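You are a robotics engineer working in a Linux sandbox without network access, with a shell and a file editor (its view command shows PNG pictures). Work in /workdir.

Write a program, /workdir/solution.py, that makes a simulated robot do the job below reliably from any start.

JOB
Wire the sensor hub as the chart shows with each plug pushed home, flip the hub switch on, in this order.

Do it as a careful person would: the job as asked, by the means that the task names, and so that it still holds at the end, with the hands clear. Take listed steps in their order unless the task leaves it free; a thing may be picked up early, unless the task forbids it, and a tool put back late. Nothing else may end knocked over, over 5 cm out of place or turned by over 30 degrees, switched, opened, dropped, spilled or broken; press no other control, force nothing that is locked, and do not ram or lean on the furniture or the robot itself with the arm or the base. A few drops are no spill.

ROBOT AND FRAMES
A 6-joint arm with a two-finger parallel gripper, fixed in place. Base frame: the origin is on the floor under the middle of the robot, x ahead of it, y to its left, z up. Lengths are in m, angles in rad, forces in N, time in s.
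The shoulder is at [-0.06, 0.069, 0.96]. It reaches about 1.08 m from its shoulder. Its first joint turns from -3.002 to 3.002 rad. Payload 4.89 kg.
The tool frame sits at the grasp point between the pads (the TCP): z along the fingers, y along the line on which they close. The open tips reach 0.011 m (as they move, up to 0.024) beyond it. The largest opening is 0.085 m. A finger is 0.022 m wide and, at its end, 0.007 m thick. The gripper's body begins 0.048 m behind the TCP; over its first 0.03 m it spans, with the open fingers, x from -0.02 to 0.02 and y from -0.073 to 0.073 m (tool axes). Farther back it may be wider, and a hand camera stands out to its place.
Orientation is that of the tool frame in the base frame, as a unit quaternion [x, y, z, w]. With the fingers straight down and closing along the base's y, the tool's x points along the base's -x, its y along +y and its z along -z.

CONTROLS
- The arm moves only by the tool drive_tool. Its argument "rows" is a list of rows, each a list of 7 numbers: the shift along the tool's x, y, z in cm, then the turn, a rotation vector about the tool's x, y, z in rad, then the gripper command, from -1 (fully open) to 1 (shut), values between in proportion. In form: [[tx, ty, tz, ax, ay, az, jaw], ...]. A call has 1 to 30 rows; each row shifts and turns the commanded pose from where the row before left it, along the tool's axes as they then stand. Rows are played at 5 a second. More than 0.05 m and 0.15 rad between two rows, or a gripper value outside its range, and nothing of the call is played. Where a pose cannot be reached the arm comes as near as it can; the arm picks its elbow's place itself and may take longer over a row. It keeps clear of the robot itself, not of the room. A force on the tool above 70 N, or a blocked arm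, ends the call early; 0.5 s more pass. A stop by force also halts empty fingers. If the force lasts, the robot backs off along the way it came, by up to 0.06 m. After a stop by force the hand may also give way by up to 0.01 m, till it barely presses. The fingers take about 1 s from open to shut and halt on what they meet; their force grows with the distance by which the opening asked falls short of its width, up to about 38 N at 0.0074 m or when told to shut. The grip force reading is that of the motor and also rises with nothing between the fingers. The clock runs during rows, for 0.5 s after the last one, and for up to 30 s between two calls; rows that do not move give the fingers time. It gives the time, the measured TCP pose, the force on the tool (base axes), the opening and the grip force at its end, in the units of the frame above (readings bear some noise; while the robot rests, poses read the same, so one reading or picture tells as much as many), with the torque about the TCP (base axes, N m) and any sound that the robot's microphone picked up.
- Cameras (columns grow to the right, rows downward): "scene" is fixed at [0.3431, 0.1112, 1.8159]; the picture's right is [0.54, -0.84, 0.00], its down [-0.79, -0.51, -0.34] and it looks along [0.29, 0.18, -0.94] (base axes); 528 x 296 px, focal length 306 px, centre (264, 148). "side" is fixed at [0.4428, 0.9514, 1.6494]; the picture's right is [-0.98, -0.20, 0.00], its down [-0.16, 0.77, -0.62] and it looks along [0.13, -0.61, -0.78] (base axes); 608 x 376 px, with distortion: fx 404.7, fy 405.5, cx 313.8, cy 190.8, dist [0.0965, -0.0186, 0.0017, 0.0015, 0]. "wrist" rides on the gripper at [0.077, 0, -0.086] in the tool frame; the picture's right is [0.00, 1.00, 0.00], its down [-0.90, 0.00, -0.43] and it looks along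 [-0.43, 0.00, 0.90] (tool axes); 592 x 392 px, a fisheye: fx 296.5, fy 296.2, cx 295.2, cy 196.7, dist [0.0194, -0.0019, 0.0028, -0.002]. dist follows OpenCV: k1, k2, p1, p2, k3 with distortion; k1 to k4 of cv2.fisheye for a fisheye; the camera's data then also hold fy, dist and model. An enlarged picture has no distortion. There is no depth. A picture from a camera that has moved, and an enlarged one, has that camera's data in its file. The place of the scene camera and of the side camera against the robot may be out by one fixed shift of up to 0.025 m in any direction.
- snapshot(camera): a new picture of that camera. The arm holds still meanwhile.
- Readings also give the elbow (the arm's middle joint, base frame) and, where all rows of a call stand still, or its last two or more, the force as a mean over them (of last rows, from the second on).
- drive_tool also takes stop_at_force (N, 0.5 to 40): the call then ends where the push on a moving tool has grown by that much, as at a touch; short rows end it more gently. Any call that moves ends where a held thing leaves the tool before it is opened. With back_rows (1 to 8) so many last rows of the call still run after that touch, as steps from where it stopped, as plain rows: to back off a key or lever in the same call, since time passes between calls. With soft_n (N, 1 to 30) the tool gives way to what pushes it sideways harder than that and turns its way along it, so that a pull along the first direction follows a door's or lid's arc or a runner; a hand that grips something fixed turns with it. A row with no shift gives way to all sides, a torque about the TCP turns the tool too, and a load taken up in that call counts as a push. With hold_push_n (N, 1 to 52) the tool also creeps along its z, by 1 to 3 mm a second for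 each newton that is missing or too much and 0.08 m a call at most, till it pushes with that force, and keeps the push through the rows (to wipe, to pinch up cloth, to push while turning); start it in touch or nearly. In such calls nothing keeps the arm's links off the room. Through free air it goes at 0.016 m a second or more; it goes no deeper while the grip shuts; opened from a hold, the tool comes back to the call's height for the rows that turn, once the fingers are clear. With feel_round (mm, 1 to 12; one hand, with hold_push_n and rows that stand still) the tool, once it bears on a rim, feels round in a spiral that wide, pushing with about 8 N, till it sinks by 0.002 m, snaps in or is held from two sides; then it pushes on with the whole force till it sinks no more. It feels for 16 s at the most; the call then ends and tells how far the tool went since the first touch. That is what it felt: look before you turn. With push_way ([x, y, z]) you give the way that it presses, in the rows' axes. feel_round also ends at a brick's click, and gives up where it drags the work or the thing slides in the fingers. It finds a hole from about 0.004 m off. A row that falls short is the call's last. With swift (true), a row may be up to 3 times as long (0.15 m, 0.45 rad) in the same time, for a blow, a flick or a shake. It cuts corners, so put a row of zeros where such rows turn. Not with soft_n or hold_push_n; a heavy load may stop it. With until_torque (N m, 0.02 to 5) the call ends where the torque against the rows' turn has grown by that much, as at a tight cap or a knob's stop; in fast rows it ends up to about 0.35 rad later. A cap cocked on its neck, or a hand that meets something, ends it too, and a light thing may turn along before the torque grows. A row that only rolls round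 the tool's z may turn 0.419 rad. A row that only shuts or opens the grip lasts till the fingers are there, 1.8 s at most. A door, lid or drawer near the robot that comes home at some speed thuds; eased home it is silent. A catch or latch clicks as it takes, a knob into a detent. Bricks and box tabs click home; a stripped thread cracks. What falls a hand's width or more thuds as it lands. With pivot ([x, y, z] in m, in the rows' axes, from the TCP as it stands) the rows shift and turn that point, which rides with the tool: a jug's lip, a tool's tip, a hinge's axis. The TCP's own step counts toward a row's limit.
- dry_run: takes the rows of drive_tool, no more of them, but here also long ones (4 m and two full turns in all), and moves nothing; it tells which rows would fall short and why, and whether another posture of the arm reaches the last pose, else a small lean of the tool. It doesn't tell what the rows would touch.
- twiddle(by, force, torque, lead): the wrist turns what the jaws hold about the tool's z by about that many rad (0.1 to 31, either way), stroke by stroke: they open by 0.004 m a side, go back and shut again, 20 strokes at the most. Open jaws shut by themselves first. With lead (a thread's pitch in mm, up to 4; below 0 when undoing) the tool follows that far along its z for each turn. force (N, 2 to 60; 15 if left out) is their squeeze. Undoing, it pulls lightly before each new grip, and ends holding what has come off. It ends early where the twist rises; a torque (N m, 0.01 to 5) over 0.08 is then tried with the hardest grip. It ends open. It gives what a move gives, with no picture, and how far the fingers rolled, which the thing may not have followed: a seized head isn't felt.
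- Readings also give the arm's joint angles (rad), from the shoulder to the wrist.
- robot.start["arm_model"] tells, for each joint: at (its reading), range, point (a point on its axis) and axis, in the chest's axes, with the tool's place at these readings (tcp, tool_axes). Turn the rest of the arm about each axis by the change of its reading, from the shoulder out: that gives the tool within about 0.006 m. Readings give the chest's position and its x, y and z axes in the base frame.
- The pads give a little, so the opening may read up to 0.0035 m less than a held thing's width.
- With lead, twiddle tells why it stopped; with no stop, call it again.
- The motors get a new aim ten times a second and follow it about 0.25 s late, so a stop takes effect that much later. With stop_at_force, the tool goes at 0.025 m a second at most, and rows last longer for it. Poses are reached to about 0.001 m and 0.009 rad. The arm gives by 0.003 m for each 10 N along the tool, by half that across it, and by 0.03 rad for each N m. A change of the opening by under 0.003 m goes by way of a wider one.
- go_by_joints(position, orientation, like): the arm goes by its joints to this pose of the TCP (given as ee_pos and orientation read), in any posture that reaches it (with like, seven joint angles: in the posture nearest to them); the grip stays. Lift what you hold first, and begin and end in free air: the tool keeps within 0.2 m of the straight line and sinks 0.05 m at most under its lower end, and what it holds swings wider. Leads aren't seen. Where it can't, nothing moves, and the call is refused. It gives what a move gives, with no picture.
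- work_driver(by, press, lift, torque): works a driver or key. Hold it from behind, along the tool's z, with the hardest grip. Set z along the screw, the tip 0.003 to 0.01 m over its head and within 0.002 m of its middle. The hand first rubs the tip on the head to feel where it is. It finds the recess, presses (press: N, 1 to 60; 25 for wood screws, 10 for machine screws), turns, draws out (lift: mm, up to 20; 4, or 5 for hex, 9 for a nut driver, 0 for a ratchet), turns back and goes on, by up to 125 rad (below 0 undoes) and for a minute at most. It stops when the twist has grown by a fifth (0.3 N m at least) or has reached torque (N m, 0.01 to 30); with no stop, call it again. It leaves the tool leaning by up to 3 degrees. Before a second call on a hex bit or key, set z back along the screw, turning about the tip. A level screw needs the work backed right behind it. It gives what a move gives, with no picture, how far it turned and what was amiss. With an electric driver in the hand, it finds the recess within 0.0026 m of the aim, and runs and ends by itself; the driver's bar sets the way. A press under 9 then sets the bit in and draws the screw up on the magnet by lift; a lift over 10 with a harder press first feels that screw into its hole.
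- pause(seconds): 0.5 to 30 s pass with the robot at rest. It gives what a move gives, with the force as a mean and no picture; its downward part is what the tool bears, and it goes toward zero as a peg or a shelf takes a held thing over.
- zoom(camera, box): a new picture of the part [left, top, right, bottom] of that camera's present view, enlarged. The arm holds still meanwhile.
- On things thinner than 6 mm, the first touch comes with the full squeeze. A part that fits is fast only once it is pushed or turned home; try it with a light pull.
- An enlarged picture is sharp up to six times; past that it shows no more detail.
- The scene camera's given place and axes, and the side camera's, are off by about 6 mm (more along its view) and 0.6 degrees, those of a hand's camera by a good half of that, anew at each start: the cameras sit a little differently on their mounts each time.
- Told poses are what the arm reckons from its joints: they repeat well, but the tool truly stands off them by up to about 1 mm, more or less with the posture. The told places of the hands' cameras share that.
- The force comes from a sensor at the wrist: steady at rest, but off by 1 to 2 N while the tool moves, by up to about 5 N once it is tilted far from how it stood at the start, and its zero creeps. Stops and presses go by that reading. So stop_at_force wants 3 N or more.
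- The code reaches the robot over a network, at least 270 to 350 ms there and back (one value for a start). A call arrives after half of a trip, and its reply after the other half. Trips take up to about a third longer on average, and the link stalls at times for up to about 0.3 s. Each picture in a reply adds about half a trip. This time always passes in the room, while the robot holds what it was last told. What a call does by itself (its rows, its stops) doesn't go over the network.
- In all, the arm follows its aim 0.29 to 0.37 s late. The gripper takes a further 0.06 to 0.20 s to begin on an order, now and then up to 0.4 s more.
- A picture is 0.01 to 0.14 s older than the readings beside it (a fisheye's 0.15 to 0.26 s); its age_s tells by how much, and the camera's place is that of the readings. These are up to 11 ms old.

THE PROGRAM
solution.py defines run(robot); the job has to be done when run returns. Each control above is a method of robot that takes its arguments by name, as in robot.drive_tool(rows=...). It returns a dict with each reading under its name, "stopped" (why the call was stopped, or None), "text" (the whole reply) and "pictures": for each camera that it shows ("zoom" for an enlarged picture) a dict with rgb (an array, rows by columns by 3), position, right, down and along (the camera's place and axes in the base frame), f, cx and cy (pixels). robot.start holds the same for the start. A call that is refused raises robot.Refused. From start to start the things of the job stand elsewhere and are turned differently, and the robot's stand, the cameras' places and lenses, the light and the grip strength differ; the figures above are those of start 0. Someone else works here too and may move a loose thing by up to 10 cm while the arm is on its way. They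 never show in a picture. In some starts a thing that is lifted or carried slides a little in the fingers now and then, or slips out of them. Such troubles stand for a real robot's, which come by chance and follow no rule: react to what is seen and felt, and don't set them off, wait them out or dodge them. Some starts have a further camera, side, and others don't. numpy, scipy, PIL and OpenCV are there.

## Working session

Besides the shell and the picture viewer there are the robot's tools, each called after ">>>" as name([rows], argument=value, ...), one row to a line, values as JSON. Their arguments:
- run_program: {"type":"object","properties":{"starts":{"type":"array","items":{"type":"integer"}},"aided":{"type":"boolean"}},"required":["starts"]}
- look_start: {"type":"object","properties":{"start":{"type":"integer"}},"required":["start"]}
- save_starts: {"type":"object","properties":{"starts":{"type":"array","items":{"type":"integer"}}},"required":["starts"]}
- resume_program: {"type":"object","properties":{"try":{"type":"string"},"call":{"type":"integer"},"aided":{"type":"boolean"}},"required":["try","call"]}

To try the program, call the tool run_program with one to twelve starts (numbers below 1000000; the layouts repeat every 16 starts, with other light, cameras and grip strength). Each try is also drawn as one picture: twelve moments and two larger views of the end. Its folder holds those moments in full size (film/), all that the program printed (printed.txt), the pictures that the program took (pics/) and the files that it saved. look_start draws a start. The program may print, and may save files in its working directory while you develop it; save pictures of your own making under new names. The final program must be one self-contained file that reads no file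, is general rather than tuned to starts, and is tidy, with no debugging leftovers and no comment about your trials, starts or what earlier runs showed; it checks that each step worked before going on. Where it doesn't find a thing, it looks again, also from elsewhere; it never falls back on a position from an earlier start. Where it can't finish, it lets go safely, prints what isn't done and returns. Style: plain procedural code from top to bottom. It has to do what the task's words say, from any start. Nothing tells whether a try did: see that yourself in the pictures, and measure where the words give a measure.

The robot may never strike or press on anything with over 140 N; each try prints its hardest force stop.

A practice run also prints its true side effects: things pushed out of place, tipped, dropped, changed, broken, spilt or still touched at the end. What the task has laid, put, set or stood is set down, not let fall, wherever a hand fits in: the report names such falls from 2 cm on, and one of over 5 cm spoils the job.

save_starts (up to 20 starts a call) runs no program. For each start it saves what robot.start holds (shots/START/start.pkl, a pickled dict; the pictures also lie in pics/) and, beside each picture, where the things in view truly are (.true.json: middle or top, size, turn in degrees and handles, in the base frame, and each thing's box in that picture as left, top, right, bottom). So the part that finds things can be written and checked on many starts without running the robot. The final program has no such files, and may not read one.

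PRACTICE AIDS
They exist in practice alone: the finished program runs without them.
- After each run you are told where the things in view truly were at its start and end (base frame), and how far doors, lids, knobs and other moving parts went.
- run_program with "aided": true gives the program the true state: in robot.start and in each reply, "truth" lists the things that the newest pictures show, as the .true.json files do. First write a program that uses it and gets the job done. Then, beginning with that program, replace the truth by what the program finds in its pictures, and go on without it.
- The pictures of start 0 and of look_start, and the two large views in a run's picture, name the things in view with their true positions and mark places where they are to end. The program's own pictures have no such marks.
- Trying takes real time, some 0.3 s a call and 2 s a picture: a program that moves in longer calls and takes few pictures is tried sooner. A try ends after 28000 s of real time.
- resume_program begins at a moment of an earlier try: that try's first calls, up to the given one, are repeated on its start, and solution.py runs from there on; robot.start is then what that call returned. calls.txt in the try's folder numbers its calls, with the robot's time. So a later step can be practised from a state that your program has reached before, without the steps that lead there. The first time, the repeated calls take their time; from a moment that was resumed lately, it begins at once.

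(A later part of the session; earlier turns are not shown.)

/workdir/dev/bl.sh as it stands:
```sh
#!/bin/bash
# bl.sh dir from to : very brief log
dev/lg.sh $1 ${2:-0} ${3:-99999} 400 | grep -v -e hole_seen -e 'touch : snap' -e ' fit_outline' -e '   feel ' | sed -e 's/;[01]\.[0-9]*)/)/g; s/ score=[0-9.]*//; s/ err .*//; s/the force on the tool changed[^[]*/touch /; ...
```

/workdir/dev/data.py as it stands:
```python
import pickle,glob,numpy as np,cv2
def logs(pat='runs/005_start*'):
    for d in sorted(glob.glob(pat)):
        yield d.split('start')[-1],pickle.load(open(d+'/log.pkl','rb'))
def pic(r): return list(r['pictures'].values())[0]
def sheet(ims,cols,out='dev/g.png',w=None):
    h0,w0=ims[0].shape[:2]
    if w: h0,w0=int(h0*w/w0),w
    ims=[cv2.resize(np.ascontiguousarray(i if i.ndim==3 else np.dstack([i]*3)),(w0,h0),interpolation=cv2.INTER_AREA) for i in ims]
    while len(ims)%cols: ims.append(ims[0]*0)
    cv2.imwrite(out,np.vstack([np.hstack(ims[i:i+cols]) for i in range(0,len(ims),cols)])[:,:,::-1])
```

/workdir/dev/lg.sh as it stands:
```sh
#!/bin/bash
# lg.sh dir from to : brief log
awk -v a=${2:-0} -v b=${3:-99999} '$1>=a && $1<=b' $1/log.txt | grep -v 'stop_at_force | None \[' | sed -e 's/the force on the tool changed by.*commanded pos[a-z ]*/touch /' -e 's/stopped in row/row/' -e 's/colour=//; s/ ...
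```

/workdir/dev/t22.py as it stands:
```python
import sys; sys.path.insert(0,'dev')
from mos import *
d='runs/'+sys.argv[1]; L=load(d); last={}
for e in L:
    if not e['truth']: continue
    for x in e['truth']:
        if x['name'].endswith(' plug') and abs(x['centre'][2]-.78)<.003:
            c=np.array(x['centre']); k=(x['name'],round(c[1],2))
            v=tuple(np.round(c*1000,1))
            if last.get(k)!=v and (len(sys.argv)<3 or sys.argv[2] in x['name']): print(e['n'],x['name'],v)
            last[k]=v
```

>>> run_program(starts=[112,113,114,115,118,119,120,122,123,124,126,127], aided=true)

```text
start 112: the program ran to its end; ended at 1159 s after 455 calls; force stops 0; side effects: none; picture: runs/019_start112/film.png
truly, at the start (base frame, m): green lead middle [0.673, 0.043, 0.743]; green plug middle [0.712, 0.175, 0.747], turned 64.0 degrees; green plug middle [0.748, 0.159, 0.747], turned 67.0 degrees; yellow lead middle [0.567, 0.032, 0.743]; yellow plug middle [0.582, 0.17, 0.747], turned 68.0 degrees; yellow plug middle [0.62, 0.16, 0.747], turned 77.0 degrees; blue lead middle [0.686, 0.695, 0.743]; blue plug middle [0.614, 0.578, 0.747], turned 67.0 degrees; blue plug middle [0.65, 0.562, 0.747], turned 74.0 degrees; red lead middle [0.736, 0.61, 0.743]; red plug middle [0.707, 0.475, 0.747], turned 93.0 degrees; red plug middle [0.747, 0.472, 0.747], turned 85.0 degrees; white lead middle [0.627, 0.32, 0.743]; white plug middle [0.589, 0.452, 0.747], turned 97.0 degrees; white plug middle [0.628, 0.458, 0.747], turned 99.0 degrees; hub switch middle [0.84, 0.285, 0.823], turned to 0.0 degrees (shut 0.0, open 90.0)
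truly, at the end (base frame, m): green lead middle [0.664, 0.45, 0.757]; green plug middle [0.775, 0.6, 0.78], turned 87.0 degrees; green plug middle [0.775, 0.31, 0.78], turned -78.0 degrees; yellow lead middle [0.641, 0.468, 0.759]; yellow plug middle [0.775, 0.52, 0.78], turned -97.0 degrees; yellow plug middle [0.775, 0.43, 0.78], turned 57.0 degrees; blue lead middle [0.65, 0.294, 0.76]; blue plug middle [0.775, 0.18, 0.78], turned 121.0 degrees; blue plug middle [0.775, 0.39, 0.78], turned -38.0 degrees; red lead middle [0.646, 0.187, 0.759]; red plug middle [0.775, 0.1, 0.78], turned -136.0 degrees; red plug middle [0.775, 0.27, 0.78], turned 179.0 degrees; white lead middle [0.675, 0.186, 0.761]; white plug middle [0.775, 0.35, 0.78], turned 8.0 degrees; white plug middle [0.775, 0.02, 0.78], turned -74.0 degrees; hub switch middle [0.84, 0.285, 0.823], turned to 90.0 degrees (shut 0.0, open 90.0)
truly, parts that move: hub switch turns from 0 (shut) to 90 (open) degrees: 0 at the start, 0 to 90 on the way, 90 at the end
The hub is wired as the chart shows and switched on.
plugged 10 setbacks ['green', 'white', 'red', 'yellow', 'blue'] t 1159.2

start 113: the program ran to its end; ended at 974 s after 388 calls; force stops 0; side effects: none; picture: runs/019_start113/film.png
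truly, at the start (base frame, m): green lead middle [0.751, -0.009, 0.743]; green plug middle [0.751, 0.129, 0.747], turned 83.0 degrees; green plug middle [0.79, 0.123, 0.747], turned 102.0 degrees; yellow lead middle [0.724, -0.063, 0.745]; yellow plug middle [0.66, 0.061, 0.747], turned 114.0 degrees; yellow plug middle [0.698, 0.071, 0.748], turned -73.0 degrees; blue lead middle [0.622, 0.618, 0.743]; blue plug middle [0.626, 0.481, 0.747], turned 101.0 degrees; blue plug middle [0.666, 0.488, 0.747], turned 108.0 degrees; red lead middle [0.793, 0.471, 0.743]; red plug middle [0.746, 0.341, 0.747], turned 85.0 degrees; red plug middle [0.785, 0.333, 0.747], turned 77.0 degrees; white lead middle [0.72, 0.276, 0.743]; white plug middle [0.627, 0.378, 0.747], turned 123.0 degrees; white plug middle [0.661, 0.4, 0.747], turned 125.0 degrees; hub switch middle [0.89, 0.185, 0.823], turned to 0.0 degrees (shut 0.0, open 90.0)
truly, at the end (base frame, m): green lead middle [0.714, 0.355, 0.758]; green plug middle [0.825, 0.499, 0.78], turned -20.0 degrees; green plug middle [0.825, 0.21, 0.78], turned -70.0 degrees; yellow lead middle [0.691, 0.368, 0.759]; yellow plug middle [0.825, 0.42, 0.78], turned 127.0 degrees; yellow plug middle [0.825, 0.33, 0.78], turned -106.0 degrees; blue lead middle [0.7, 0.186, 0.76]; blue plug middle [0.825, 0.08, 0.78], turned -114.0 degrees; blue plug middle [0.825, 0.29, 0.78], turned 78.0 degrees; red lead middle [0.696, 0.086, 0.759]; red plug middle [0.825, 0.0, 0.78], turned -100.0 degrees; red plug middle [0.825, 0.17, 0.78], turned -87.0 degrees; white lead middle [0.725, 0.086, 0.761]; white plug middle [0.825, 0.25, 0.78], turned 150.0 degrees; white plug middle [0.825, -0.08, 0.78], turned -10.0 degrees; hub switch middle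 [0.89, 0.185, 0.823], turned to 90.0 degrees (shut 0.0, open 90.0)
truly, parts that move: hub switch turns from 0 (shut) to 90 (open) degrees: 0 at the start, 0 to 90 on the way, 90 at the end
The hub is wired as the chart shows and switched on.
plugged 10 setbacks ['white', 'red', 'yellow'] t 974.2

start 114: the program ran to its end; ended at 1227 s after 458 calls; force stops 0; side effects: none; picture: runs/019_start114/film.png
truly, at the start (base frame, m): green lead middle [0.702, 0.077, 0.743]; green plug middle [0.653, 0.202, 0.747], turned 111.0 degrees; green plug middle [0.69, 0.216, 0.747], turned 107.0 degrees; yellow lead middle [0.474, -0.014, 0.738]; yellow plug middle [0.526, 0.113, 0.747], turned -65.0 degrees; yellow plug middle [0.56, 0.093, 0.747], turned -38.0 degrees; blue lead middle [0.539, 0.679, 0.743]; blue plug middle [0.528, 0.542, 0.747], turned 94.0 degrees; blue plug middle [0.568, 0.544, 0.747], turned 101.0 degrees; red lead middle [0.658, 0.44, 0.743]; red plug middle [0.625, 0.308, 0.747], turned 78.0 degrees; red plug middle [0.665, 0.301, 0.747], turned 78.0 degrees; white lead middle [0.61, 0.348, 0.744]; white plug middle [0.617, 0.477, 0.747], turned 103.0 degrees; white plug middle [0.656, 0.48, 0.747], turned 89.0 degrees; hub switch middle [0.79, 0.235, 0.823], turned to 0.0 degrees (shut 0.0, open 90.0)
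truly, at the end (base frame, m): green lead middle [0.64, 0.368, 0.763]; green plug middle [0.725, 0.549, 0.78], turned -48.0 degrees; green plug middle [0.725, 0.259, 0.78], turned 35.0 degrees; yellow lead middle [0.591, 0.427, 0.759]; yellow plug middle [0.725, 0.47, 0.779], turned 10.0 degrees; yellow plug middle [0.725, 0.38, 0.78], turned -144.0 degrees; blue lead middle [0.651, 0.239, 0.767]; blue plug middle [0.725, 0.13, 0.78], turned -21.0 degrees; blue plug middle [0.725, 0.34, 0.78], turned 90.0 degrees; red lead middle [0.597, 0.143, 0.757]; red plug middle [0.725, 0.05, 0.78], turned 43.0 degrees; red plug middle [0.725, 0.22, 0.78], turned -52.0 degrees; white lead middle [0.626, 0.14, 0.765]; white plug middle [0.725, 0.3, 0.78], turned 117.0 degrees; white plug middle [0.725, -0.03, 0.781], turned -175.0 degrees; hub switch middle [0.79, 0.235, 0.823], turned to 90.0 degrees (shut 0.0, open 90.0)
truly, parts that move: hub switch turns from 0 (shut) to 90 (open) degrees: 0 at the start, 0 to 90 on the way, 90 at the end
The hub is wired as the chart shows and switched on.
plugged 10 setbacks ['green'] t 1227.0

start 115: the program ran to its end; ended at 1140 s after 459 calls; force stops 0; side effects: none; picture: runs/019_start115/film.png
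truly, at the start (base frame, m): green lead middle [0.838, -0.085, 0.743]; green plug middle [0.802, 0.048, 0.747], turned 96.0 degrees; green plug middle [0.841, 0.053, 0.747], turned 99.0 degrees; yellow lead middle [0.767, -0.161, 0.743]; yellow plug middle [0.709, -0.034, 0.747], turned 100.0 degrees; yellow plug middle [0.747, -0.025, 0.747], turned 112.0 degrees; blue lead middle [0.678, 0.551, 0.743]; blue plug middle [0.708, 0.416, 0.747], turned 116.0 degrees; blue plug middle [0.743, 0.431, 0.747], turned 124.0 degrees; red lead middle [0.736, 0.445, 0.745]; red plug middle [0.792, 0.316, 0.747], turned 103.0 degrees; red plug middle [0.823, 0.341, 0.747], turned 88.0 degrees; white lead middle [0.752, 0.105, 0.743]; white plug middle [0.755, 0.242, 0.747], turned 79.0 degrees; white plug middle [0.794, 0.235, 0.747], turned 82.0 degrees; hub switch middle [0.94, 0.135, 0.823], turned to 0.0 degrees (shut 0.0, open 90.0)
truly, at the end (base frame, m): green lead middle [0.764, 0.305, 0.759]; green plug middle [0.875, 0.449, 0.78], turned -26.0 degrees; green plug middle [0.875, 0.16, 0.78], turned -82.0 degrees; yellow lead middle [0.741, 0.317, 0.759]; yellow plug middle [0.875, 0.37, 0.78], turned 171.0 degrees; yellow plug middle [0.875, 0.28, 0.78], turned -77.0 degrees; blue lead middle [0.75, 0.134, 0.761]; blue plug middle [0.875, 0.03, 0.78], turned 7.0 degrees; blue plug middle [0.875, 0.24, 0.78], turned -13.0 degrees; red lead middle [0.746, 0.037, 0.759]; red plug middle [0.875, -0.05, 0.78], turned -50.0 degrees; red plug middle [0.875, 0.12, 0.78], turned 50.0 degrees; white lead middle [0.775, 0.036, 0.762]; white plug middle [0.875, 0.2, 0.78], turned -160.0 degrees; white plug middle [0.875, -0.13, 0.78], turned 141.0 degrees; hub switch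 middle [0.94, 0.135, 0.823], turned to 90.0 degrees (shut 0.0, open 90.0)
truly, parts that move: hub switch turns from 0 (shut) to 90 (open) degrees: 0 at the start, 0 to 90 on the way, 90 at the end
The hub is wired as the chart shows and switched on.
plugged 10 setbacks ['white', 'yellow', 'blue', 'blue', 'blue', 'blue'] t 1139.5

start 118: the program ran to its end; ended at 1162 s after 464 calls; force stops 0; side effects: none; picture: runs/019_start118/film.png
truly, at the start (base frame, m): green lead middle [0.738, 0.132, 0.744]; green plug middle [0.742, 0.272, 0.748], turned -108.0 degrees; green plug middle [0.78, 0.26, 0.747], turned 70.0 degrees; yellow lead middle [0.681, -0.031, 0.743]; yellow plug middle [0.637, 0.1, 0.747], turned 93.0 degrees; yellow plug middle [0.676, 0.107, 0.747], turned 102.0 degrees; blue lead middle [0.638, 0.652, 0.743]; blue plug middle [0.67, 0.519, 0.747], turned 113.0 degrees; blue plug middle [0.707, 0.534, 0.747], turned 120.0 degrees; red lead middle [0.764, 0.531, 0.743]; red plug middle [0.724, 0.399, 0.747], turned 88.0 degrees; red plug middle [0.763, 0.393, 0.747], turned 80.0 degrees; white lead middle [0.691, 0.284, 0.743]; white plug middle [0.623, 0.404, 0.747], turned 110.0 degrees; white plug middle [0.661, 0.419, 0.747], turned 115.0 degrees; hub switch middle [0.89, 0.235, 0.823], turned to 0.0 degrees (shut 0.0, open 90.0)
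truly, at the end (base frame, m): green lead middle [0.724, 0.384, 0.76]; green plug middle [0.825, 0.55, 0.78], turned 130.0 degrees; green plug middle [0.825, 0.26, 0.779], turned 4.0 degrees; yellow lead middle [0.691, 0.427, 0.76]; yellow plug middle [0.825, 0.47, 0.78], turned -95.0 degrees; yellow plug middle [0.825, 0.38, 0.78], turned -85.0 degrees; blue lead middle [0.7, 0.236, 0.761]; blue plug middle [0.825, 0.13, 0.78], turned -144.0 degrees; blue plug middle [0.825, 0.34, 0.78], turned 17.0 degrees; red lead middle [0.696, 0.138, 0.759]; red plug middle [0.825, 0.05, 0.78], turned -172.0 degrees; red plug middle [0.825, 0.22, 0.78], turned -125.0 degrees; white lead middle [0.725, 0.136, 0.761]; white plug middle [0.825, 0.3, 0.78], turned 61.0 degrees; white plug middle [0.825, -0.03, 0.78], turned 74.0 degrees; hub switch middle [0.89, 0.235, 0.823], turned to 90.0 degrees (shut 0.0, open 90.0)
truly, parts that move: hub switch turns from 0 (shut) to 90 (open) degrees: 0 at the start, 0 to 90 on the way, 90 at the end
The hub is wired as the chart shows and switched on.
plugged 10 setbacks ['red', 'red', 'yellow', 'blue'] t 1161.8

start 119: the program ran to its end; ended at 1019 s after 408 calls; force stops 0; side effects: none; picture: runs/019_start119/film.png
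truly, at the start (base frame, m): green lead middle [0.718, 0.003, 0.743]; green plug middle [0.675, 0.134, 0.747], turned 99.0 degrees; green plug middle [0.715, 0.141, 0.747], turned 101.0 degrees; yellow lead middle [0.657, -0.211, 0.743]; yellow plug middle [0.605, -0.083, 0.747], turned 96.0 degrees; yellow plug middle [0.644, -0.074, 0.747], turned 105.0 degrees; blue lead middle [0.677, 0.552, 0.743]; blue plug middle [0.602, 0.436, 0.747], turned 66.0 degrees; blue plug middle [0.639, 0.419, 0.747], turned 78.0 degrees; red lead middle [0.691, 0.375, 0.743]; red plug middle [0.7, 0.235, 0.747], turned 114.0 degrees; red plug middle [0.737, 0.251, 0.747], turned 118.0 degrees; white lead middle [0.565, 0.139, 0.743]; white plug middle [0.607, 0.27, 0.747], turned 44.0 degrees; white plug middle [0.643, 0.252, 0.747], turned 52.0 degrees; hub switch middle [0.84, 0.135, 0.823], turned to 0.0 degrees (shut 0.0, open 90.0)
truly, at the end (base frame, m): green lead middle [0.664, 0.305, 0.758]; green plug middle [0.775, 0.45, 0.78], turned 88.0 degrees; green plug middle [0.775, 0.16, 0.78], turned 12.0 degrees; yellow lead middle [0.642, 0.316, 0.759]; yellow plug middle [0.775, 0.37, 0.78], turned -4.0 degrees; yellow plug middle [0.775, 0.28, 0.78], turned 31.0 degrees; blue lead middle [0.65, 0.143, 0.76]; blue plug middle [0.775, 0.03, 0.78], turned -138.0 degrees; blue plug middle [0.775, 0.24, 0.78], turned -156.0 degrees; red lead middle [0.648, 0.055, 0.759]; red plug middle [0.775, -0.05, 0.78], turned 118.0 degrees; red plug middle [0.775, 0.12, 0.78], turned -167.0 degrees; white lead middle [0.675, 0.036, 0.76]; white plug middle [0.775, 0.2, 0.78], turned -1.0 degrees; white plug middle [0.775, -0.13, 0.78], turned 57.0 degrees; hub switch middle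 [0.84, 0.135, 0.823], turned to 90.0 degrees (shut 0.0, open 90.0)
truly, parts that move: hub switch turns from 0 (shut) to 90 (open) degrees: 0 at the start, 0 to 90 on the way, 90 at the end
The hub is wired as the chart shows and switched on.
plugged 10 setbacks ['red', 'yellow', 'yellow'] t 1019.1

start 120: the program ran to its end; ended at 888 s after 343 calls; force stops 0; side effects: none; picture: runs/019_start120/film.png
truly, at the start (base frame, m): green lead middle [0.745, -0.031, 0.743]; green plug middle [0.742, 0.109, 0.747], turned 78.0 degrees; green plug middle [0.781, 0.099, 0.747], turned 74.0 degrees; yellow lead middle [0.695, -0.147, 0.743]; yellow plug middle [0.666, -0.012, 0.747], turned 87.0 degrees; yellow plug middle [0.706, -0.009, 0.747], turned 95.0 degrees; blue lead middle [0.693, 0.645, 0.743]; blue plug middle [0.646, 0.516, 0.747], turned 79.0 degrees; blue plug middle [0.686, 0.508, 0.747], turned 86.0 degrees; red lead middle [0.738, 0.501, 0.743]; red plug middle [0.737, 0.363, 0.747], turned 104.0 degrees; red plug middle [0.776, 0.368, 0.747], turned 96.0 degrees; white lead middle [0.627, 0.171, 0.743]; white plug middle [0.685, 0.296, 0.747], turned 51.0 degrees; white plug middle [0.718, 0.274, 0.747], turned 53.0 degrees; hub switch middle [0.89, 0.185, 0.823], turned to 0.0 degrees (shut 0.0, open 90.0)
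truly, at the end (base frame, m): green lead middle [0.714, 0.351, 0.758]; green plug middle [0.825, 0.499, 0.78], turned 87.0 degrees; green plug middle [0.825, 0.21, 0.78], turned -95.0 degrees; yellow lead middle [0.692, 0.363, 0.759]; yellow plug middle [0.825, 0.42, 0.78], turned 148.0 degrees; yellow plug middle [0.825, 0.33, 0.78], turned 118.0 degrees; blue lead middle [0.7, 0.194, 0.761]; blue plug middle [0.825, 0.08, 0.78], turned 19.0 degrees; blue plug middle [0.825, 0.29, 0.78], turned 52.0 degrees; red lead middle [0.696, 0.087, 0.76]; red plug middle [0.825, 0.0, 0.78], turned 9.0 degrees; red plug middle [0.825, 0.17, 0.78], turned -60.0 degrees; white lead middle [0.724, 0.085, 0.761]; white plug middle [0.825, 0.249, 0.78], turned -68.0 degrees; white plug middle [0.825, -0.08, 0.78], turned 36.0 degrees; hub switch middle [0.89, 0.184, 0.823], turned to 90.0 degrees (shut 0.0, open 90.0)
truly, parts that move: hub switch turns from 0 (shut) to 90 (open) degrees: 0 at the start, 0 to 90 on the way, 90 at the end
The hub is wired as the chart shows and switched on.
plugged 10 setbacks ['yellow'] t 888.1

start 122: the program ran to its end; ended at 1437 s after 598 calls; force stops 0; side effects: none; picture: runs/019_start122/film.png
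truly, at the start (base frame, m): green lead middle [0.705, 0.018, 0.743]; green plug middle [0.648, 0.133, 0.747], turned 136.0 degrees; green plug middle [0.681, 0.155, 0.747], turned 117.0 degrees; yellow lead middle [0.568, -0.184, 0.743]; yellow plug middle [0.536, -0.05, 0.747], turned 88.0 degrees; yellow plug middle [0.576, -0.047, 0.747], turned 97.0 degrees; blue lead middle [0.562, 0.552, 0.743]; blue plug middle [0.554, 0.414, 0.747], turned -37.0 degrees; blue plug middle [0.594, 0.418, 0.748], turned -85.0 degrees; red lead middle [0.618, 0.372, 0.743]; red plug middle [0.66, 0.241, 0.747], turned 131.0 degrees; red plug middle [0.695, 0.258, 0.747], turned 115.0 degrees; white lead middle [0.542, 0.091, 0.743]; white plug middle [0.55, 0.229, 0.747], turned 77.0 degrees; white plug middle [0.589, 0.221, 0.747], turned 80.0 degrees; hub switch middle [0.79, 0.135, 0.823], turned to 0.0 degrees (shut 0.0, open 90.0)
truly, at the end (base frame, m): green lead middle [0.626, 0.284, 0.766]; green plug middle [0.725, 0.449, 0.78], turned 4.0 degrees; green plug middle [0.724, 0.159, 0.78], turned 75.0 degrees; yellow lead middle [0.591, 0.321, 0.76]; yellow plug middle [0.725, 0.37, 0.78], turned 47.0 degrees; yellow plug middle [0.725, 0.28, 0.78], turned -172.0 degrees; blue lead middle [0.625, 0.168, 0.774]; blue plug middle [0.725, 0.24, 0.78], turned 90.0 degrees; blue plug middle [0.725, 0.031, 0.78], turned -92.0 degrees; red lead middle [0.595, 0.042, 0.76]; red plug middle [0.725, -0.05, 0.78], turned 171.0 degrees; red plug middle [0.725, 0.12, 0.78], turned -78.0 degrees; white lead middle [0.627, 0.032, 0.762]; white plug middle [0.725, 0.2, 0.78], turned -69.0 degrees; white plug middle [0.725, -0.13, 0.78], turned 75.0 degrees; hub switch middle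 [0.79, 0.135, 0.823], turned to 90.0 degrees (shut 0.0, open 90.0)
truly, parts that move: hub switch turns from 0 (shut) to 90 (open) degrees: 0 at the start, 0 to 90 on the way, 90 at the end
The hub is wired as the chart shows and switched on.
plugged 10 setbacks ['red', 'red', 'red', 'yellow', 'yellow', 'blue', 'blue'] t 1436.5

start 123: the program ran to its end; ended at 1488 s after 632 calls; force stops 0; side effects: none; picture: runs/019_start123/film.png
truly, at the start (base frame, m): green lead middle [0.754, 0.114, 0.743]; green plug middle [0.719, 0.244, 0.747], turned 105.0 degrees; green plug middle [0.757, 0.254, 0.747], turned 101.0 degrees; yellow lead middle [0.589, -0.068, 0.743]; yellow plug middle [0.61, 0.069, 0.748], turned 75.0 degrees; yellow plug middle [0.648, 0.057, 0.747], turned 75.0 degrees; blue lead middle [0.612, 0.583, 0.743]; blue plug middle [0.612, 0.446, 0.747], turned 99.0 degrees; blue plug middle [0.651, 0.452, 0.747], turned 106.0 degrees; red lead middle [0.722, 0.474, 0.743]; red plug middle [0.702, 0.337, 0.747], turned 97.0 degrees; red plug middle [0.742, 0.337, 0.747], turned 88.0 degrees; white lead middle [0.608, 0.164, 0.743]; white plug middle [0.572, 0.283, 0.747], turned 119.0 degrees; white plug middle [0.612, 0.282, 0.747], turned 44.0 degrees; hub switch middle [0.84, 0.185, 0.823], turned to 0.0 degrees (shut 0.0, open 90.0)
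truly, at the end (base frame, m): green lead middle [0.663, 0.364, 0.759]; green plug middle [0.775, 0.5, 0.779], turned -59.0 degrees; green plug middle [0.775, 0.21, 0.78], turned 28.0 degrees; yellow lead middle [0.661, 0.336, 0.763]; yellow plug middle [0.775, 0.42, 0.78], turned 139.0 degrees; yellow plug middle [0.774, 0.329, 0.78], turned -79.0 degrees; blue lead middle [0.651, 0.183, 0.763]; blue plug middle [0.775, 0.08, 0.78], turned 82.0 degrees; blue plug middle [0.775, 0.29, 0.78], turned -77.0 degrees; red lead middle [0.667, 0.131, 0.764]; red plug middle [0.775, 0.001, 0.78], turned 134.0 degrees; red plug middle [0.775, 0.17, 0.78], turned 104.0 degrees; white lead middle [0.695, 0.113, 0.774]; white plug middle [0.775, 0.25, 0.779], turned -5.0 degrees; white plug middle [0.775, -0.08, 0.78], turned -99.0 degrees; hub switch middle [0.84, 0.185, 0.823], turned to 90.0 degrees (shut 0.0, open 90.0)
truly, parts that move: hub switch turns from 0 (shut) to 90 (open) degrees: 0 at the start, 0 to 90 on the way, 90 at the end
The hub is wired as the chart shows and switched on.
plugged 10 setbacks ['white', 'red', 'yellow', 'blue', 'yellow', 'yellow', 'yellow', 'yellow', 'yellow'] t 1488.1

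start 124: the program ran to its end; ended at 1058 s after 399 calls; force stops 0; side effects: none; picture: runs/019_start124/film.png
truly, at the start (base frame, m): green lead middle [0.779, 0.064, 0.743]; green plug middle [0.773, 0.201, 0.747], turned 83.0 degrees; green plug middle [0.813, 0.197, 0.747], turned 86.0 degrees; yellow lead middle [0.699, -0.04, 0.743]; yellow plug middle [0.67, 0.095, 0.747], turned 87.0 degrees; yellow plug middle [0.71, 0.098, 0.747], turned 95.0 degrees; blue lead middle [0.681, 0.666, 0.743]; blue plug middle [0.636, 0.536, 0.747], turned 80.0 degrees; blue plug middle [0.675, 0.529, 0.747], turned 87.0 degrees; red lead middle [0.767, 0.432, 0.743]; red plug middle [0.741, 0.297, 0.747], turned 94.0 degrees; red plug middle [0.781, 0.295, 0.747], turned 86.0 degrees; white lead middle [0.683, 0.298, 0.743]; white plug middle [0.619, 0.42, 0.747], turned 108.0 degrees; white plug middle [0.657, 0.433, 0.747], turned 111.0 degrees; hub switch middle [0.89, 0.235, 0.823], turned to 0.0 degrees (shut 0.0, open 90.0)
truly, at the end (base frame, m): green lead middle [0.714, 0.404, 0.758]; green plug middle [0.825, 0.549, 0.78], turned 90.0 degrees; green plug middle [0.825, 0.26, 0.78], turned -101.0 degrees; yellow lead middle [0.692, 0.415, 0.759]; yellow plug middle [0.825, 0.47, 0.78], turned -165.0 degrees; yellow plug middle [0.825, 0.38, 0.78], turned -179.0 degrees; blue lead middle [0.699, 0.241, 0.761]; blue plug middle [0.825, 0.13, 0.78], turned 6.0 degrees; blue plug middle [0.825, 0.34, 0.78], turned -150.0 degrees; red lead middle [0.696, 0.141, 0.759]; red plug middle [0.825, 0.05, 0.78], turned -124.0 degrees; red plug middle [0.825, 0.22, 0.78], turned -169.0 degrees; white lead middle [0.725, 0.137, 0.761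]; white plug middle [0.825, 0.3, 0.78], turned 90.0 degrees; white plug middle [0.825, -0.03, 0.78], turned -4.0 degrees; hub switch middle [0.89, 0.234, 0.823], turned to 90.0 degrees (shut 0.0, open 90.0)
truly, parts that move: hub switch turns from 0 (shut) to 90 (open) degrees: 0 at the start, 0 to 90 on the way, 90 at the end
The hub is wired as the chart shows and switched on.
plugged 10 setbacks ['white', 'red', 'yellow'] t 1058.1

start 126: the program ran to its end; ended at 928 s after 373 calls; force stops 0; side effects: none; picture: runs/019_start126/film.png
truly, at the start (base frame, m): green lead middle [0.641, 0.005, 0.743]; green plug middle [0.618, 0.141, 0.747], turned 91.0 degrees; green plug middle [0.658, 0.142, 0.747], turned 93.0 degrees; yellow lead middle [0.443, -0.155, 0.742]; yellow plug middle [0.489, -0.025, 0.747], turned -30.0 degrees; yellow plug middle [0.524, -0.043, 0.747], turned -3.0 degrees; blue lead middle [0.449, 0.563, 0.743]; blue plug middle [0.492, 0.432, 0.747], turned -176.0 degrees; blue plug middle [0.528, 0.45, 0.747], turned 167.0 degrees; red lead middle [0.66, 0.424, 0.743]; red plug middle [0.612, 0.299, 0.747], turned 73.0 degrees; red plug middle [0.649, 0.285, 0.747], turned 69.0 degrees; white lead middle [0.494, 0.171, 0.743]; white plug middle [0.479, 0.307, 0.747], turned 87.0 degrees; white plug middle [0.519, 0.306, 0.747], turned 90.0 degrees; hub switch middle [0.74, 0.135, 0.823], turned to 0.0 degrees (shut 0.0, open 90.0)
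truly, at the end (base frame, m): green lead middle [0.564, 0.301, 0.757]; green plug middle [0.675, 0.45, 0.78], turned 33.0 degrees; green plug middle [0.675, 0.16, 0.78], turned -85.0 degrees; yellow lead middle [0.541, 0.315, 0.759]; yellow plug middle [0.675, 0.37, 0.78], turned -41.0 degrees; yellow plug middle [0.675, 0.28, 0.78], turned -97.0 degrees; blue lead middle [0.55, 0.134, 0.76]; blue plug middle [0.675, 0.03, 0.78], turned -169.0 degrees; blue plug middle [0.675, 0.24, 0.78], turned 175.0 degrees; red lead middle [0.545, 0.034, 0.762]; red plug middle [0.675, -0.05, 0.78], turned 85.0 degrees; red plug middle [0.675, 0.12, 0.78], turned -144.0 degrees; white lead middle [0.573, 0.034, 0.765]; white plug middle [0.675, 0.2, 0.78], turned -90.0 degrees; white plug middle [0.675, -0.129, 0.78], turned 92.0 degrees; hub switch middle [0.74, 0.135, 0.823], turned to 90.0 degrees (shut 0.0, open 90.0)
truly, parts that move: hub switch turns from 0 (shut) to 90 (open) degrees: 0 at the start, 0 to 90 on the way, 90 at the end
The hub is wired as the chart shows and switched on.
plugged 10 setbacks ['red', 'blue'] t 927.6

start 127: the program ran to its end; ended at 1040 s after 414 calls; force stops 0; side effects: none; picture: runs/019_start127/film.png
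truly, at the start (base frame, m): green lead middle [0.742, 0.013, 0.743]; green plug middle [0.752, 0.152, 0.747], turned 66.0 degrees; green plug middle [0.785, 0.13, 0.747], turned 41.0 degrees; yellow lead middle [0.699, -0.082, 0.743]; yellow plug middle [0.635, 0.04, 0.747], turned 102.0 degrees; yellow plug middle [0.672, 0.053, 0.747], turned 111.0 degrees; blue lead middle [0.652, 0.57, 0.743]; blue plug middle [0.671, 0.434, 0.747], turned 107.0 degrees; blue plug middle [0.709, 0.445, 0.747], turned 114.0 degrees; red lead middle [0.741, 0.481, 0.743]; red plug middle [0.73, 0.341, 0.747], turned 101.0 degrees; red plug middle [0.769, 0.351, 0.747], turned 105.0 degrees; white lead middle [0.686, 0.185, 0.743]; white plug middle [0.647, 0.317, 0.747], turned 97.0 degrees; white plug middle [0.687, 0.323, 0.747], turned 100.0 degrees; hub switch middle [0.89, 0.185, 0.823], turned to 0.0 degrees (shut 0.0, open 90.0)
truly, at the end (base frame, m): green lead middle [0.715, 0.35, 0.76]; green plug middle [0.825, 0.5, 0.78], turned 20.0 degrees; green plug middle [0.825, 0.21, 0.78], turned -90.0 degrees; yellow lead middle [0.691, 0.379, 0.759]; yellow plug middle [0.825, 0.42, 0.78], turned 108.0 degrees; yellow plug middle [0.825, 0.33, 0.78], turned -52.0 degrees; blue lead middle [0.7, 0.184, 0.76]; blue plug middle [0.825, 0.08, 0.78], turned -178.0 degrees; blue plug middle [0.825, 0.29, 0.78], turned -166.0 degrees; red lead middle [0.698, 0.101, 0.761]; red plug middle [0.825, 0.0, 0.78], turned -137.0 degrees; red plug middle [0.825, 0.17, 0.78], turned 151.0 degrees; white lead middle [0.728, 0.082, 0.768]; white plug middle [0.825, 0.25, 0.78], turned -163.0 degrees; white plug middle [0.825, -0.08, 0.78], turned -1.0 degrees; hub switch middle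 [0.89, 0.185, 0.823], turned to 90.0 degrees (shut 0.0, open 90.0)
truly, parts that move: hub switch turns from 0 (shut) to 90 (open) degrees: 0 at the start, 0 to 90 on the way, 90 at the end
The hub is wired as the chart shows and switched on.
plugged 10 setbacks ['red', 'yellow'] t 1039.8
```

```bash
cd /workdir; for s in 122 123; do echo == $s; awk '/fit_outline.*40.0 0.0\]/{f=1} f' runs/019_start$s/log.txt | grep -e fit_outline -e take -e pop | tail -22 | cut -c1-170; python3 dev/t22.py 019_start$s | grep -e '(np.float64([0-9]*[34].0)' | sed 's/np.float64//g' | head; done; grep -c pop runs/019_*/log.txt; grep -h 'take.*goal' runs/019_*/log.txt | cut -c1-170
```

```text
== 122
1381.0 c567 fit_outline ([-15.0 -266.6 40.0 0.0] 0.431) rel [5.0 0.6 0.0 0.0] err [-0.6 -1.3 0.4]
1383.7 c569 fit_outline ([-14.6 -186.3 40.0 0.0] 0.528) rel [5.4 0.8 0.0 0.0] err [-0.9 -1.6 0.4]
1386.5 c571 fit_outline ([-14.8 -105.4 40.0 0.0] 0.467) rel [5.2 1.6 0.0 0.0] err [-0.7 -1.5 0.4]
1389.2 c573 fit_outline ([-14.8 -16.8 40.0 0.0] 0.538) rel [5.2 0.0 0.0 0.0] err [-0.7 -1.1 0.4]
1391.7 c575 fit_outline ([-15.4 22.1 40.0 0.0] 0.494) rel [4.6 -1.2 0.0 0.0] err [-1.0 -1.1 0.4]
1394.0 c577 fit_outline ([-14.8 62.9 40.0 0.0] 0.427) rel [5.2 -0.4 0.0 0.0] err [-0.6 -0.8 0.4]
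1396.6 c579 fit_outline ([-14.6 103.5 40.0 0.0] 0.488) rel [5.4 0.2 0.0 0.0] err [-0.8 -1.5 0.4]
1399.1 c581 fit_outline ([-14.6 143.5 40.0 0.0] 0.544) rel [5.4 0.2 0.0 0.0] err [-0.8 -1.5 0.4]
1401.8 c583 fit_outline ([-14.7 233.4 40.0 0.0] 0.544) rel [5.3 -0.2 0.0 0.0] err [-0.6 -1.3 0.4]
1404.4 c585 fit_outline ([-14.8 312.8 40.0 0.0] 0.524) rel [5.2 -0.8 0.0 0.0] err [-0.5 -1.8 0.4]
88 green plug ((684.0), (451.0), (780.0))
320 red plug ((684.0), (121.0), (778.0))
544 green plug ((724.0), (159.0), (780.0))
== 123
1095.9 c444 fit_outline ([-20.8 235.0 40.0 0.0] 0.157) rel [-0.8 0.2 0.0 0.0] err [-14.7 59.4 -32.1]
1098.2 c446 fit_outline ([-20.5 234.8 40.0 0.0] 0.156) rel [-0.5 0.0 0.0 0.0] err [-15.0 59.6 -32.1]
1101.1 c448 fit_outline ([-14.2 314.6 40.0 0.0] 0.537) rel [5.8 -0.2 0.0 0.0] err [0.7 -0.3 0.9]
1130.2 c462 take True {yaw=29.2 point=[-41.1 292.0 7.7] cost=0.992 ready=True lean=25.0 way=1} tilt 26 w 15.0
1177.2 c484 take True {yaw=29.2 point=[-36.3 294.8 7.9] cost=3.2 ready=True lean=15.0 way=1} tilt 18 w 15.3
1225.3 c507 take True {yaw=34.3 point=[-85.4 266.5 2.0] cost=4.8 ready=False way=0} tilt 0 w 3.1
1301.2 c543 take False {yaw=40.1 point=[-119.6 274.6 2.0] cost=4.8 ready=False way=0} tilt 0 w None
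1335.8 c558 take True {yaw=53.8 point=[-131.6 257.8 2.0] cost=5.5 ready=False way=0} tilt 0 w 3.1
1383.2 c579 take True {yaw=37.1 point=[-130.1 264.9 8.1] cost=2.0 ready=True lean=15.0 way=1} tilt 16 w 15.3
1391.2 c582 fit_outline ([-56.1 235.2 39.2 -0.8] 0.658) rel [-1.1 0.4 -0.8 -0.8] err [1.5 -0.8 0.7]
1411.5 c590 fit_outline ([-14.8 -264.4 40.0 0.0] 0.445) rel [5.2 0.8 0.0 0.0] err [0.7 -1.3 0.9]
1414.2 c592 fit_outline ([-15.0 -183.6 40.0 0.0] 0.535) rel [5.0 1.4 0.0 0.0] err [1.0 -1.0 0.9]
1416.6 c594 fit_outline ([-14.6 -104.8 40.0 0.0] 0.505) rel [5.4 0.2 0.0 0.0] err [0.7 -0.8 0.9]
1419.4 c596 fit_outline ([-14.8 -15.0 40.0 0.0] 0.551) rel [5.2 0.0 0.0 0.0] err [1.0 -0.6 0.9]
1421.7 c598 fit_outline ([-14.6 25.4 40.0 0.0] 0.515) rel [5.4 0.6 0.0 0.0] err [0.8 -1.1 0.9]
1424.2 c600 fit_outline ([-14.8 64.9 40.0 0.0] 0.410) rel [5.2 0.0 0.0 0.0] err [1.1 -0.5 -0.1]
1426.8 c602 fit_outline ([-14.4 104.6 40.0 0.0] 0.514) rel [5.6 -0.2 0.0 0.0] err [0.7 -0.3 0.9]
1429.1 c604 fit_outline ([-15.4 143.8 40.0 0.0] 0.568) rel [4.6 -1.0 0.0 0.0] err [0.7 -0.5 0.9]
1431.9 c606 fit_outline ([-14.0 235.0 40.0 0.0] 0.557) rel [6.0 0.2 0.0 0.0] err [0.4 -0.6 0.9]
1434.7 c608 fit_outline ([-18.0 314.1 40.0 0.0] 0.456) rel [2.0 -0.8 0.0 0.0] err [1.5 -0.8 -0.1]
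1443.3 c612 take True {yaw=0 point=[-18.0 314.1 40.0]} tilt 15 w 15.6
1456.7 c619 fit_outline ([-15.4 315.0 40.0 0.0] 0.512) rel [4.6 0.2 0.0 0.0] err [1.9 -0.7 -0.1]
88 green plug ((733.0), (500.0), (779.0))
155 white plug ((734.0), (-80.0), (778.0))
178 white plug ((733.0), (250.0), (779.0))
319 white plug ((774.0), (-79.0), (780.0))
349 blue plug ((734.0), (81.0), (778.0))
379 yellow plug ((774.0), (329.0), (781.0))
379 white plug ((774.0), (250.0), (779.0))
394 yellow plug ((774.0), (329.0), (780.0))
394 blue plug ((734.0), (290.0), (779.0))
472 green plug ((774.0), (500.0), (781.0))
runs/019_start112/log.txt:0
runs/019_start113/log.txt:0
runs/019_start114/log.txt:0
runs/019_start115/log.txt:0
runs/019_start118/log.txt:0
runs/019_start119/log.txt:0
runs/019_start120/log.txt:0
runs/019_start122/log.txt:0
runs/019_start123/log.txt:1
runs/019_start124/log.txt:0
runs/019_start126/log.txt:0
runs/019_start127/log.txt:0
 424.7 c169 take True {yaw=88.0 point=[-188.1 -6.3 2.0] cost=3.8 ready=False way=0 goal=[-128.1 -8.4 2.0]} tilt 0 w 2.9
 771.9 c304 take True {yaw=-84.0 point=[-173.4 -305.0 2.0] cost=4.6 ready=False way=0 goal=[-113.8 -298.7 2.0]} tilt 0 w 3.2
 283.9 c113 take True {yaw=80.0 point=[-185.3 29.0 2.0] cost=4.6 ready=False way=0 goal=[-126.2 18.6 2.0]} tilt 0 w 2.5
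 636.4 c255 take True {yaw=84.0 point=[-152.4 -325.7 2.0] cost=4.2 ready=False way=0 goal=[-212.0 -319.5 2.0]} tilt 0 w 2.5
 283.6 c114 take True {yaw=82.0 point=[-158.8 -46.2 2.0] cost=5.0 ready=False way=0 goal=[-100.5 -60.7 2.0]} tilt 0 w 2.7
 613.9 c246 take True {yaw=86.0 point=[-166.7 -327.4 2.0] cost=4.8 ready=False way=0 goal=[-107.6 -337.8 2.0]} tilt 0 w 2.7
 806.0 c316 take False {yaw=-90.0 point=[-164.1 314.3 2.0] cost=4.0 ready=False way=0 goal=[-104.4 320.6 2.0]} tilt 0 w 6.2
 890.3 c352 take True {yaw=-80.0 point=[-146.2 384.3 2.0] cost=4.2 ready=False way=0 goal=[-205.3 373.9 2.0]} tilt 0 w 2.7
 741.6 c297 take True {yaw=88.0 point=[-167.2 -295.6 2.0] cost=4.0 ready=False way=0 goal=[-227.1 -293.6 2.0]} tilt 0 w 3.6
 540.5 c209 take True {yaw=80.0 point=[-168.0 -340.1 2.0] cost=4.4 ready=False way=0 goal=[-108.9 -350.5 2.0]} tilt 0 w 2.2
 829.2 c351 take True {yaw=88.0 point=[-194.8 -331.3 2.0] cost=3.7 ready=False way=0 goal=[-134.9 -333.4 2.0]} tilt 0 w 3.2
 326.1 c131 take True {yaw=88.0 point=[-200.2 -2.7 2.0] cost=3.1 ready=False way=0 goal=[-140.3 -4.8 2.0]} tilt 0 w 3.1
 681.4 c271 take True {yaw=84.0 point=[-157.4 -292.5 2.0] cost=4.4 ready=False way=0 goal=[-217.1 -286.2 2.0]} tilt 0 w 3.1
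 341.1 c131 take True {yaw=88.0 point=[-197.1 12.3 2.0] cost=3.7 ready=False way=0 goal=[-137.1 10.2 2.0]} tilt 0 w 2.7
 695.8 c265 take True {yaw=80.0 point=[-166.0 -303.5 2.0] cost=4.6 ready=False way=0 goal=[-107.0 -313.9 2.0]} tilt 0 w 2.7
 827.1 c328 take True {yaw=-82.0 point=[-177.7 -343.3 2.0] cost=4.4 ready=False way=0 goal=[-117.7 -341.2 2.0]} tilt 0 w 3.5
```

View /workdir/runs/019_start123/film.png

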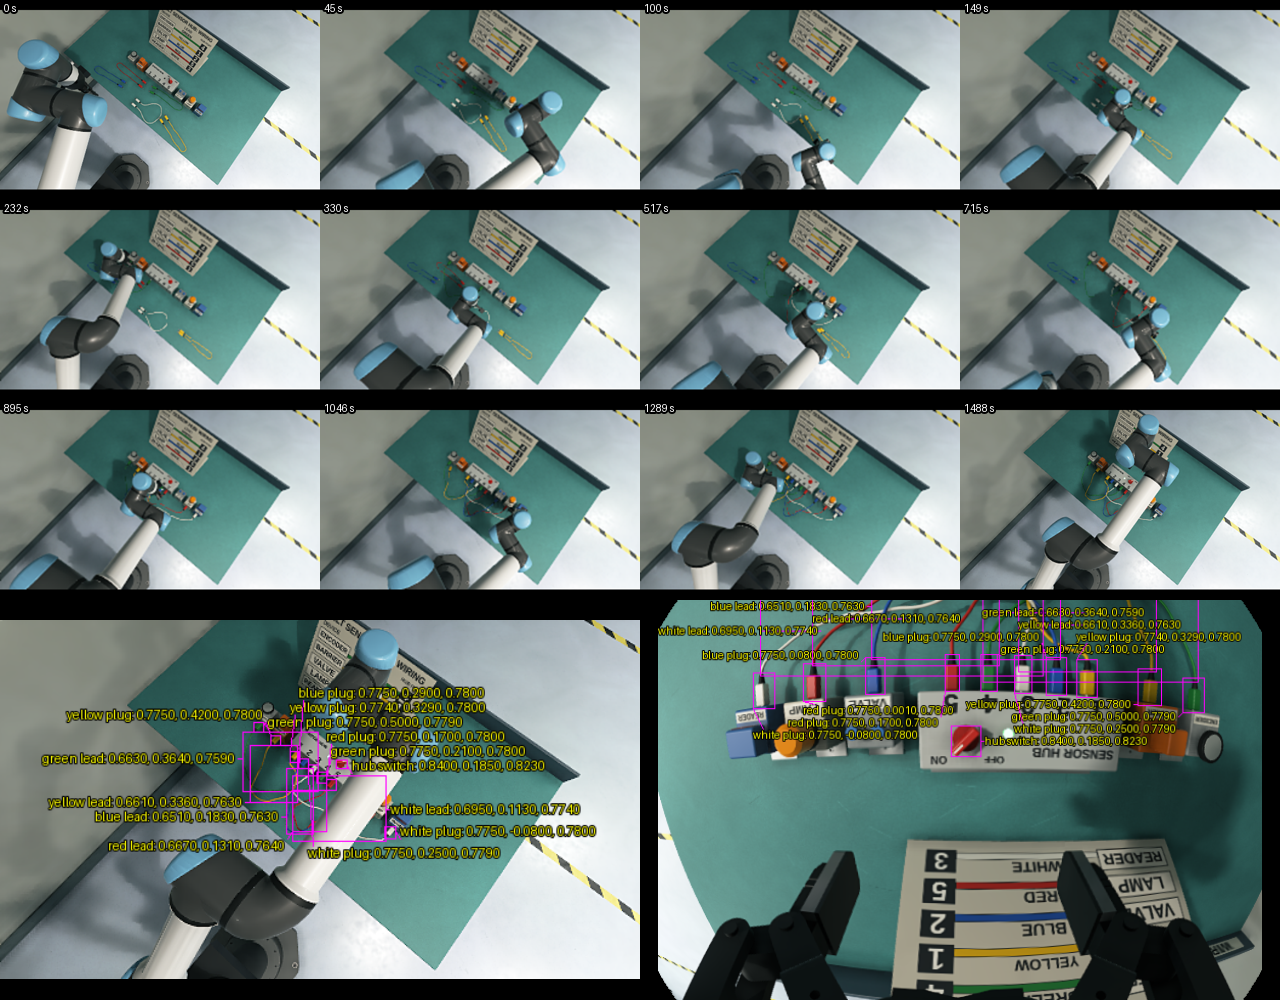

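```bash
cd /workdir; dev/bl.sh runs/019_start123 440 1400 0 | grep -v -e close_look -e next_plug | cut -c1-150; python3 dev/mos.py 019_start123:200:600
```

```text
 441 c175 take True {yaw=97 point=[-215 18 7] cost=0.121 R l15 way=1} tilt 16 w 15.0
 466 c183 plug_in white True
 499 c198 take True {yaw=-90 point=[-88 163 9] cost=1 R l15 way=1} tilt 17 w 15.3
 536 c207 plug_in red True
 568 c222 take True {yaw=61 point=[-153 14 2] cost=7 - way=0} tilt 0 w 2.4
 581 c227 lay_out [-222 -42 67]
 615 c242 take True {yaw=56 point=[-108 78 10] cost=0.164 R l15 way=1} tilt 5 w 15.3
 636 c250 plug_in red True
 667 c263 row 12: touch [-156 -293 28] F -0 1 4 w 24.1
 676 c268 nudge_aside
 681 c271 take True {yaw=84 point=[-157 -292 2] cost=4 - way=0 goal=[-217 -286 2]} tilt 0 w 3.1
 730 c291 take True {yaw=84 point=[-213 -244 7] cost=0.112 R l15 way=1} tilt 15 w 15.0
 772 c300 plug_in yellow True
 802 c315 take True {yaw=-37 point=[-110 -186 9] cost=2 R l15 way=1} tilt 17 w 15.3
 833 c324 plug_in yellow True
 864 c337 row 10: touch [-187 332 34] F -1 -0 1 w 24.1
 872 c342 nudge_aside
 877 c345 take True {yaw=-81 point=[-187 324 8] cost=0.517 R l15 way=1} tilt 16 w 15.0
 918 c354 plug_in blue True
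 942 c367 seated_track blue 46 [-53 141]
 952 c371 take True {yaw=6 point=[-93 138 2] cost=5 - way=0} tilt 0 w 3.7
 965 c376 lay_out [-163 137 67]
 972 c378 | None heard: pop [-101 346 286] F -0 0 0 w 84.7
 998 c391 take True {yaw=54 point=[-101 162 8] cost=1 R l15 way=1} tilt 15 w 15.3
1019 c399 plug_in blue True
1034 c406 take True {yaw=0 point=[-15 -262 40]} tilt 15 w 15.3
1037 c407 row 6: touch [-19 -265 60] F -0 -3 3 w 15.3
1069 c427 take True {yaw=0 point=[-16 65 40]} tilt 15 w 15.3
1130 c462 take True {yaw=29 point=[-41 292 7] cost=0.992 R l25 way=1} tilt 26 w 15.0
1132 c463 row 4: touch [-50 286 48] F 3 1 -0 w 15.0
1136 c465 pull_through False
1143 c469 plug_in yellow False
1177 c484 take True {yaw=29 point=[-36 294 7] cost=3 R l15 way=1} tilt 18 w 15.3
1179 c485 row 4: touch [-41 288 50] F 1 0 -1 w 15.3
1183 c487 pull_through False
1184 c488 row 3: touch [-40 289 29] F 1 0 2 w 15.3
1191 c492 plug_in yellow False
1225 c507 take True {yaw=34 point=[-85 266 2] cost=4 - way=0} tilt 0 w 3.1
1230 c508 row 9: touch [-160 294 46] F 1 -0 0 w 3.1
1234 c510 pull_through False
1242 c514 lay_out [-120 279 68]
1272 c527 row 12: touch [-119 274 27] F 0 0 3 w 24.5
1281 c532 nudge_aside
1283 c533 row 5: touch [-118 274 28] F 0 0 3 w 24.5
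1292 c538 nudge_aside
1294 c539 row 4: touch [-119 274 28] F 0 0 2 w 24.5
1301 c543 take False {yaw=40 point=[-119 274 2] cost=4 - way=0} tilt 0 w None
1335 c558 take True {yaw=53 point=[-131 257 2] cost=5 - way=0} tilt 0 w 3.1
1342 c560 row 6: touch [-185 212 29] F 0 0 2 w 3.1
1349 c564 lay_out [-185 212 69]
1383 c579 take True {yaw=37 point=[-130 264 8] cost=2 R l15 way=1} tilt 16 w 15.3
```

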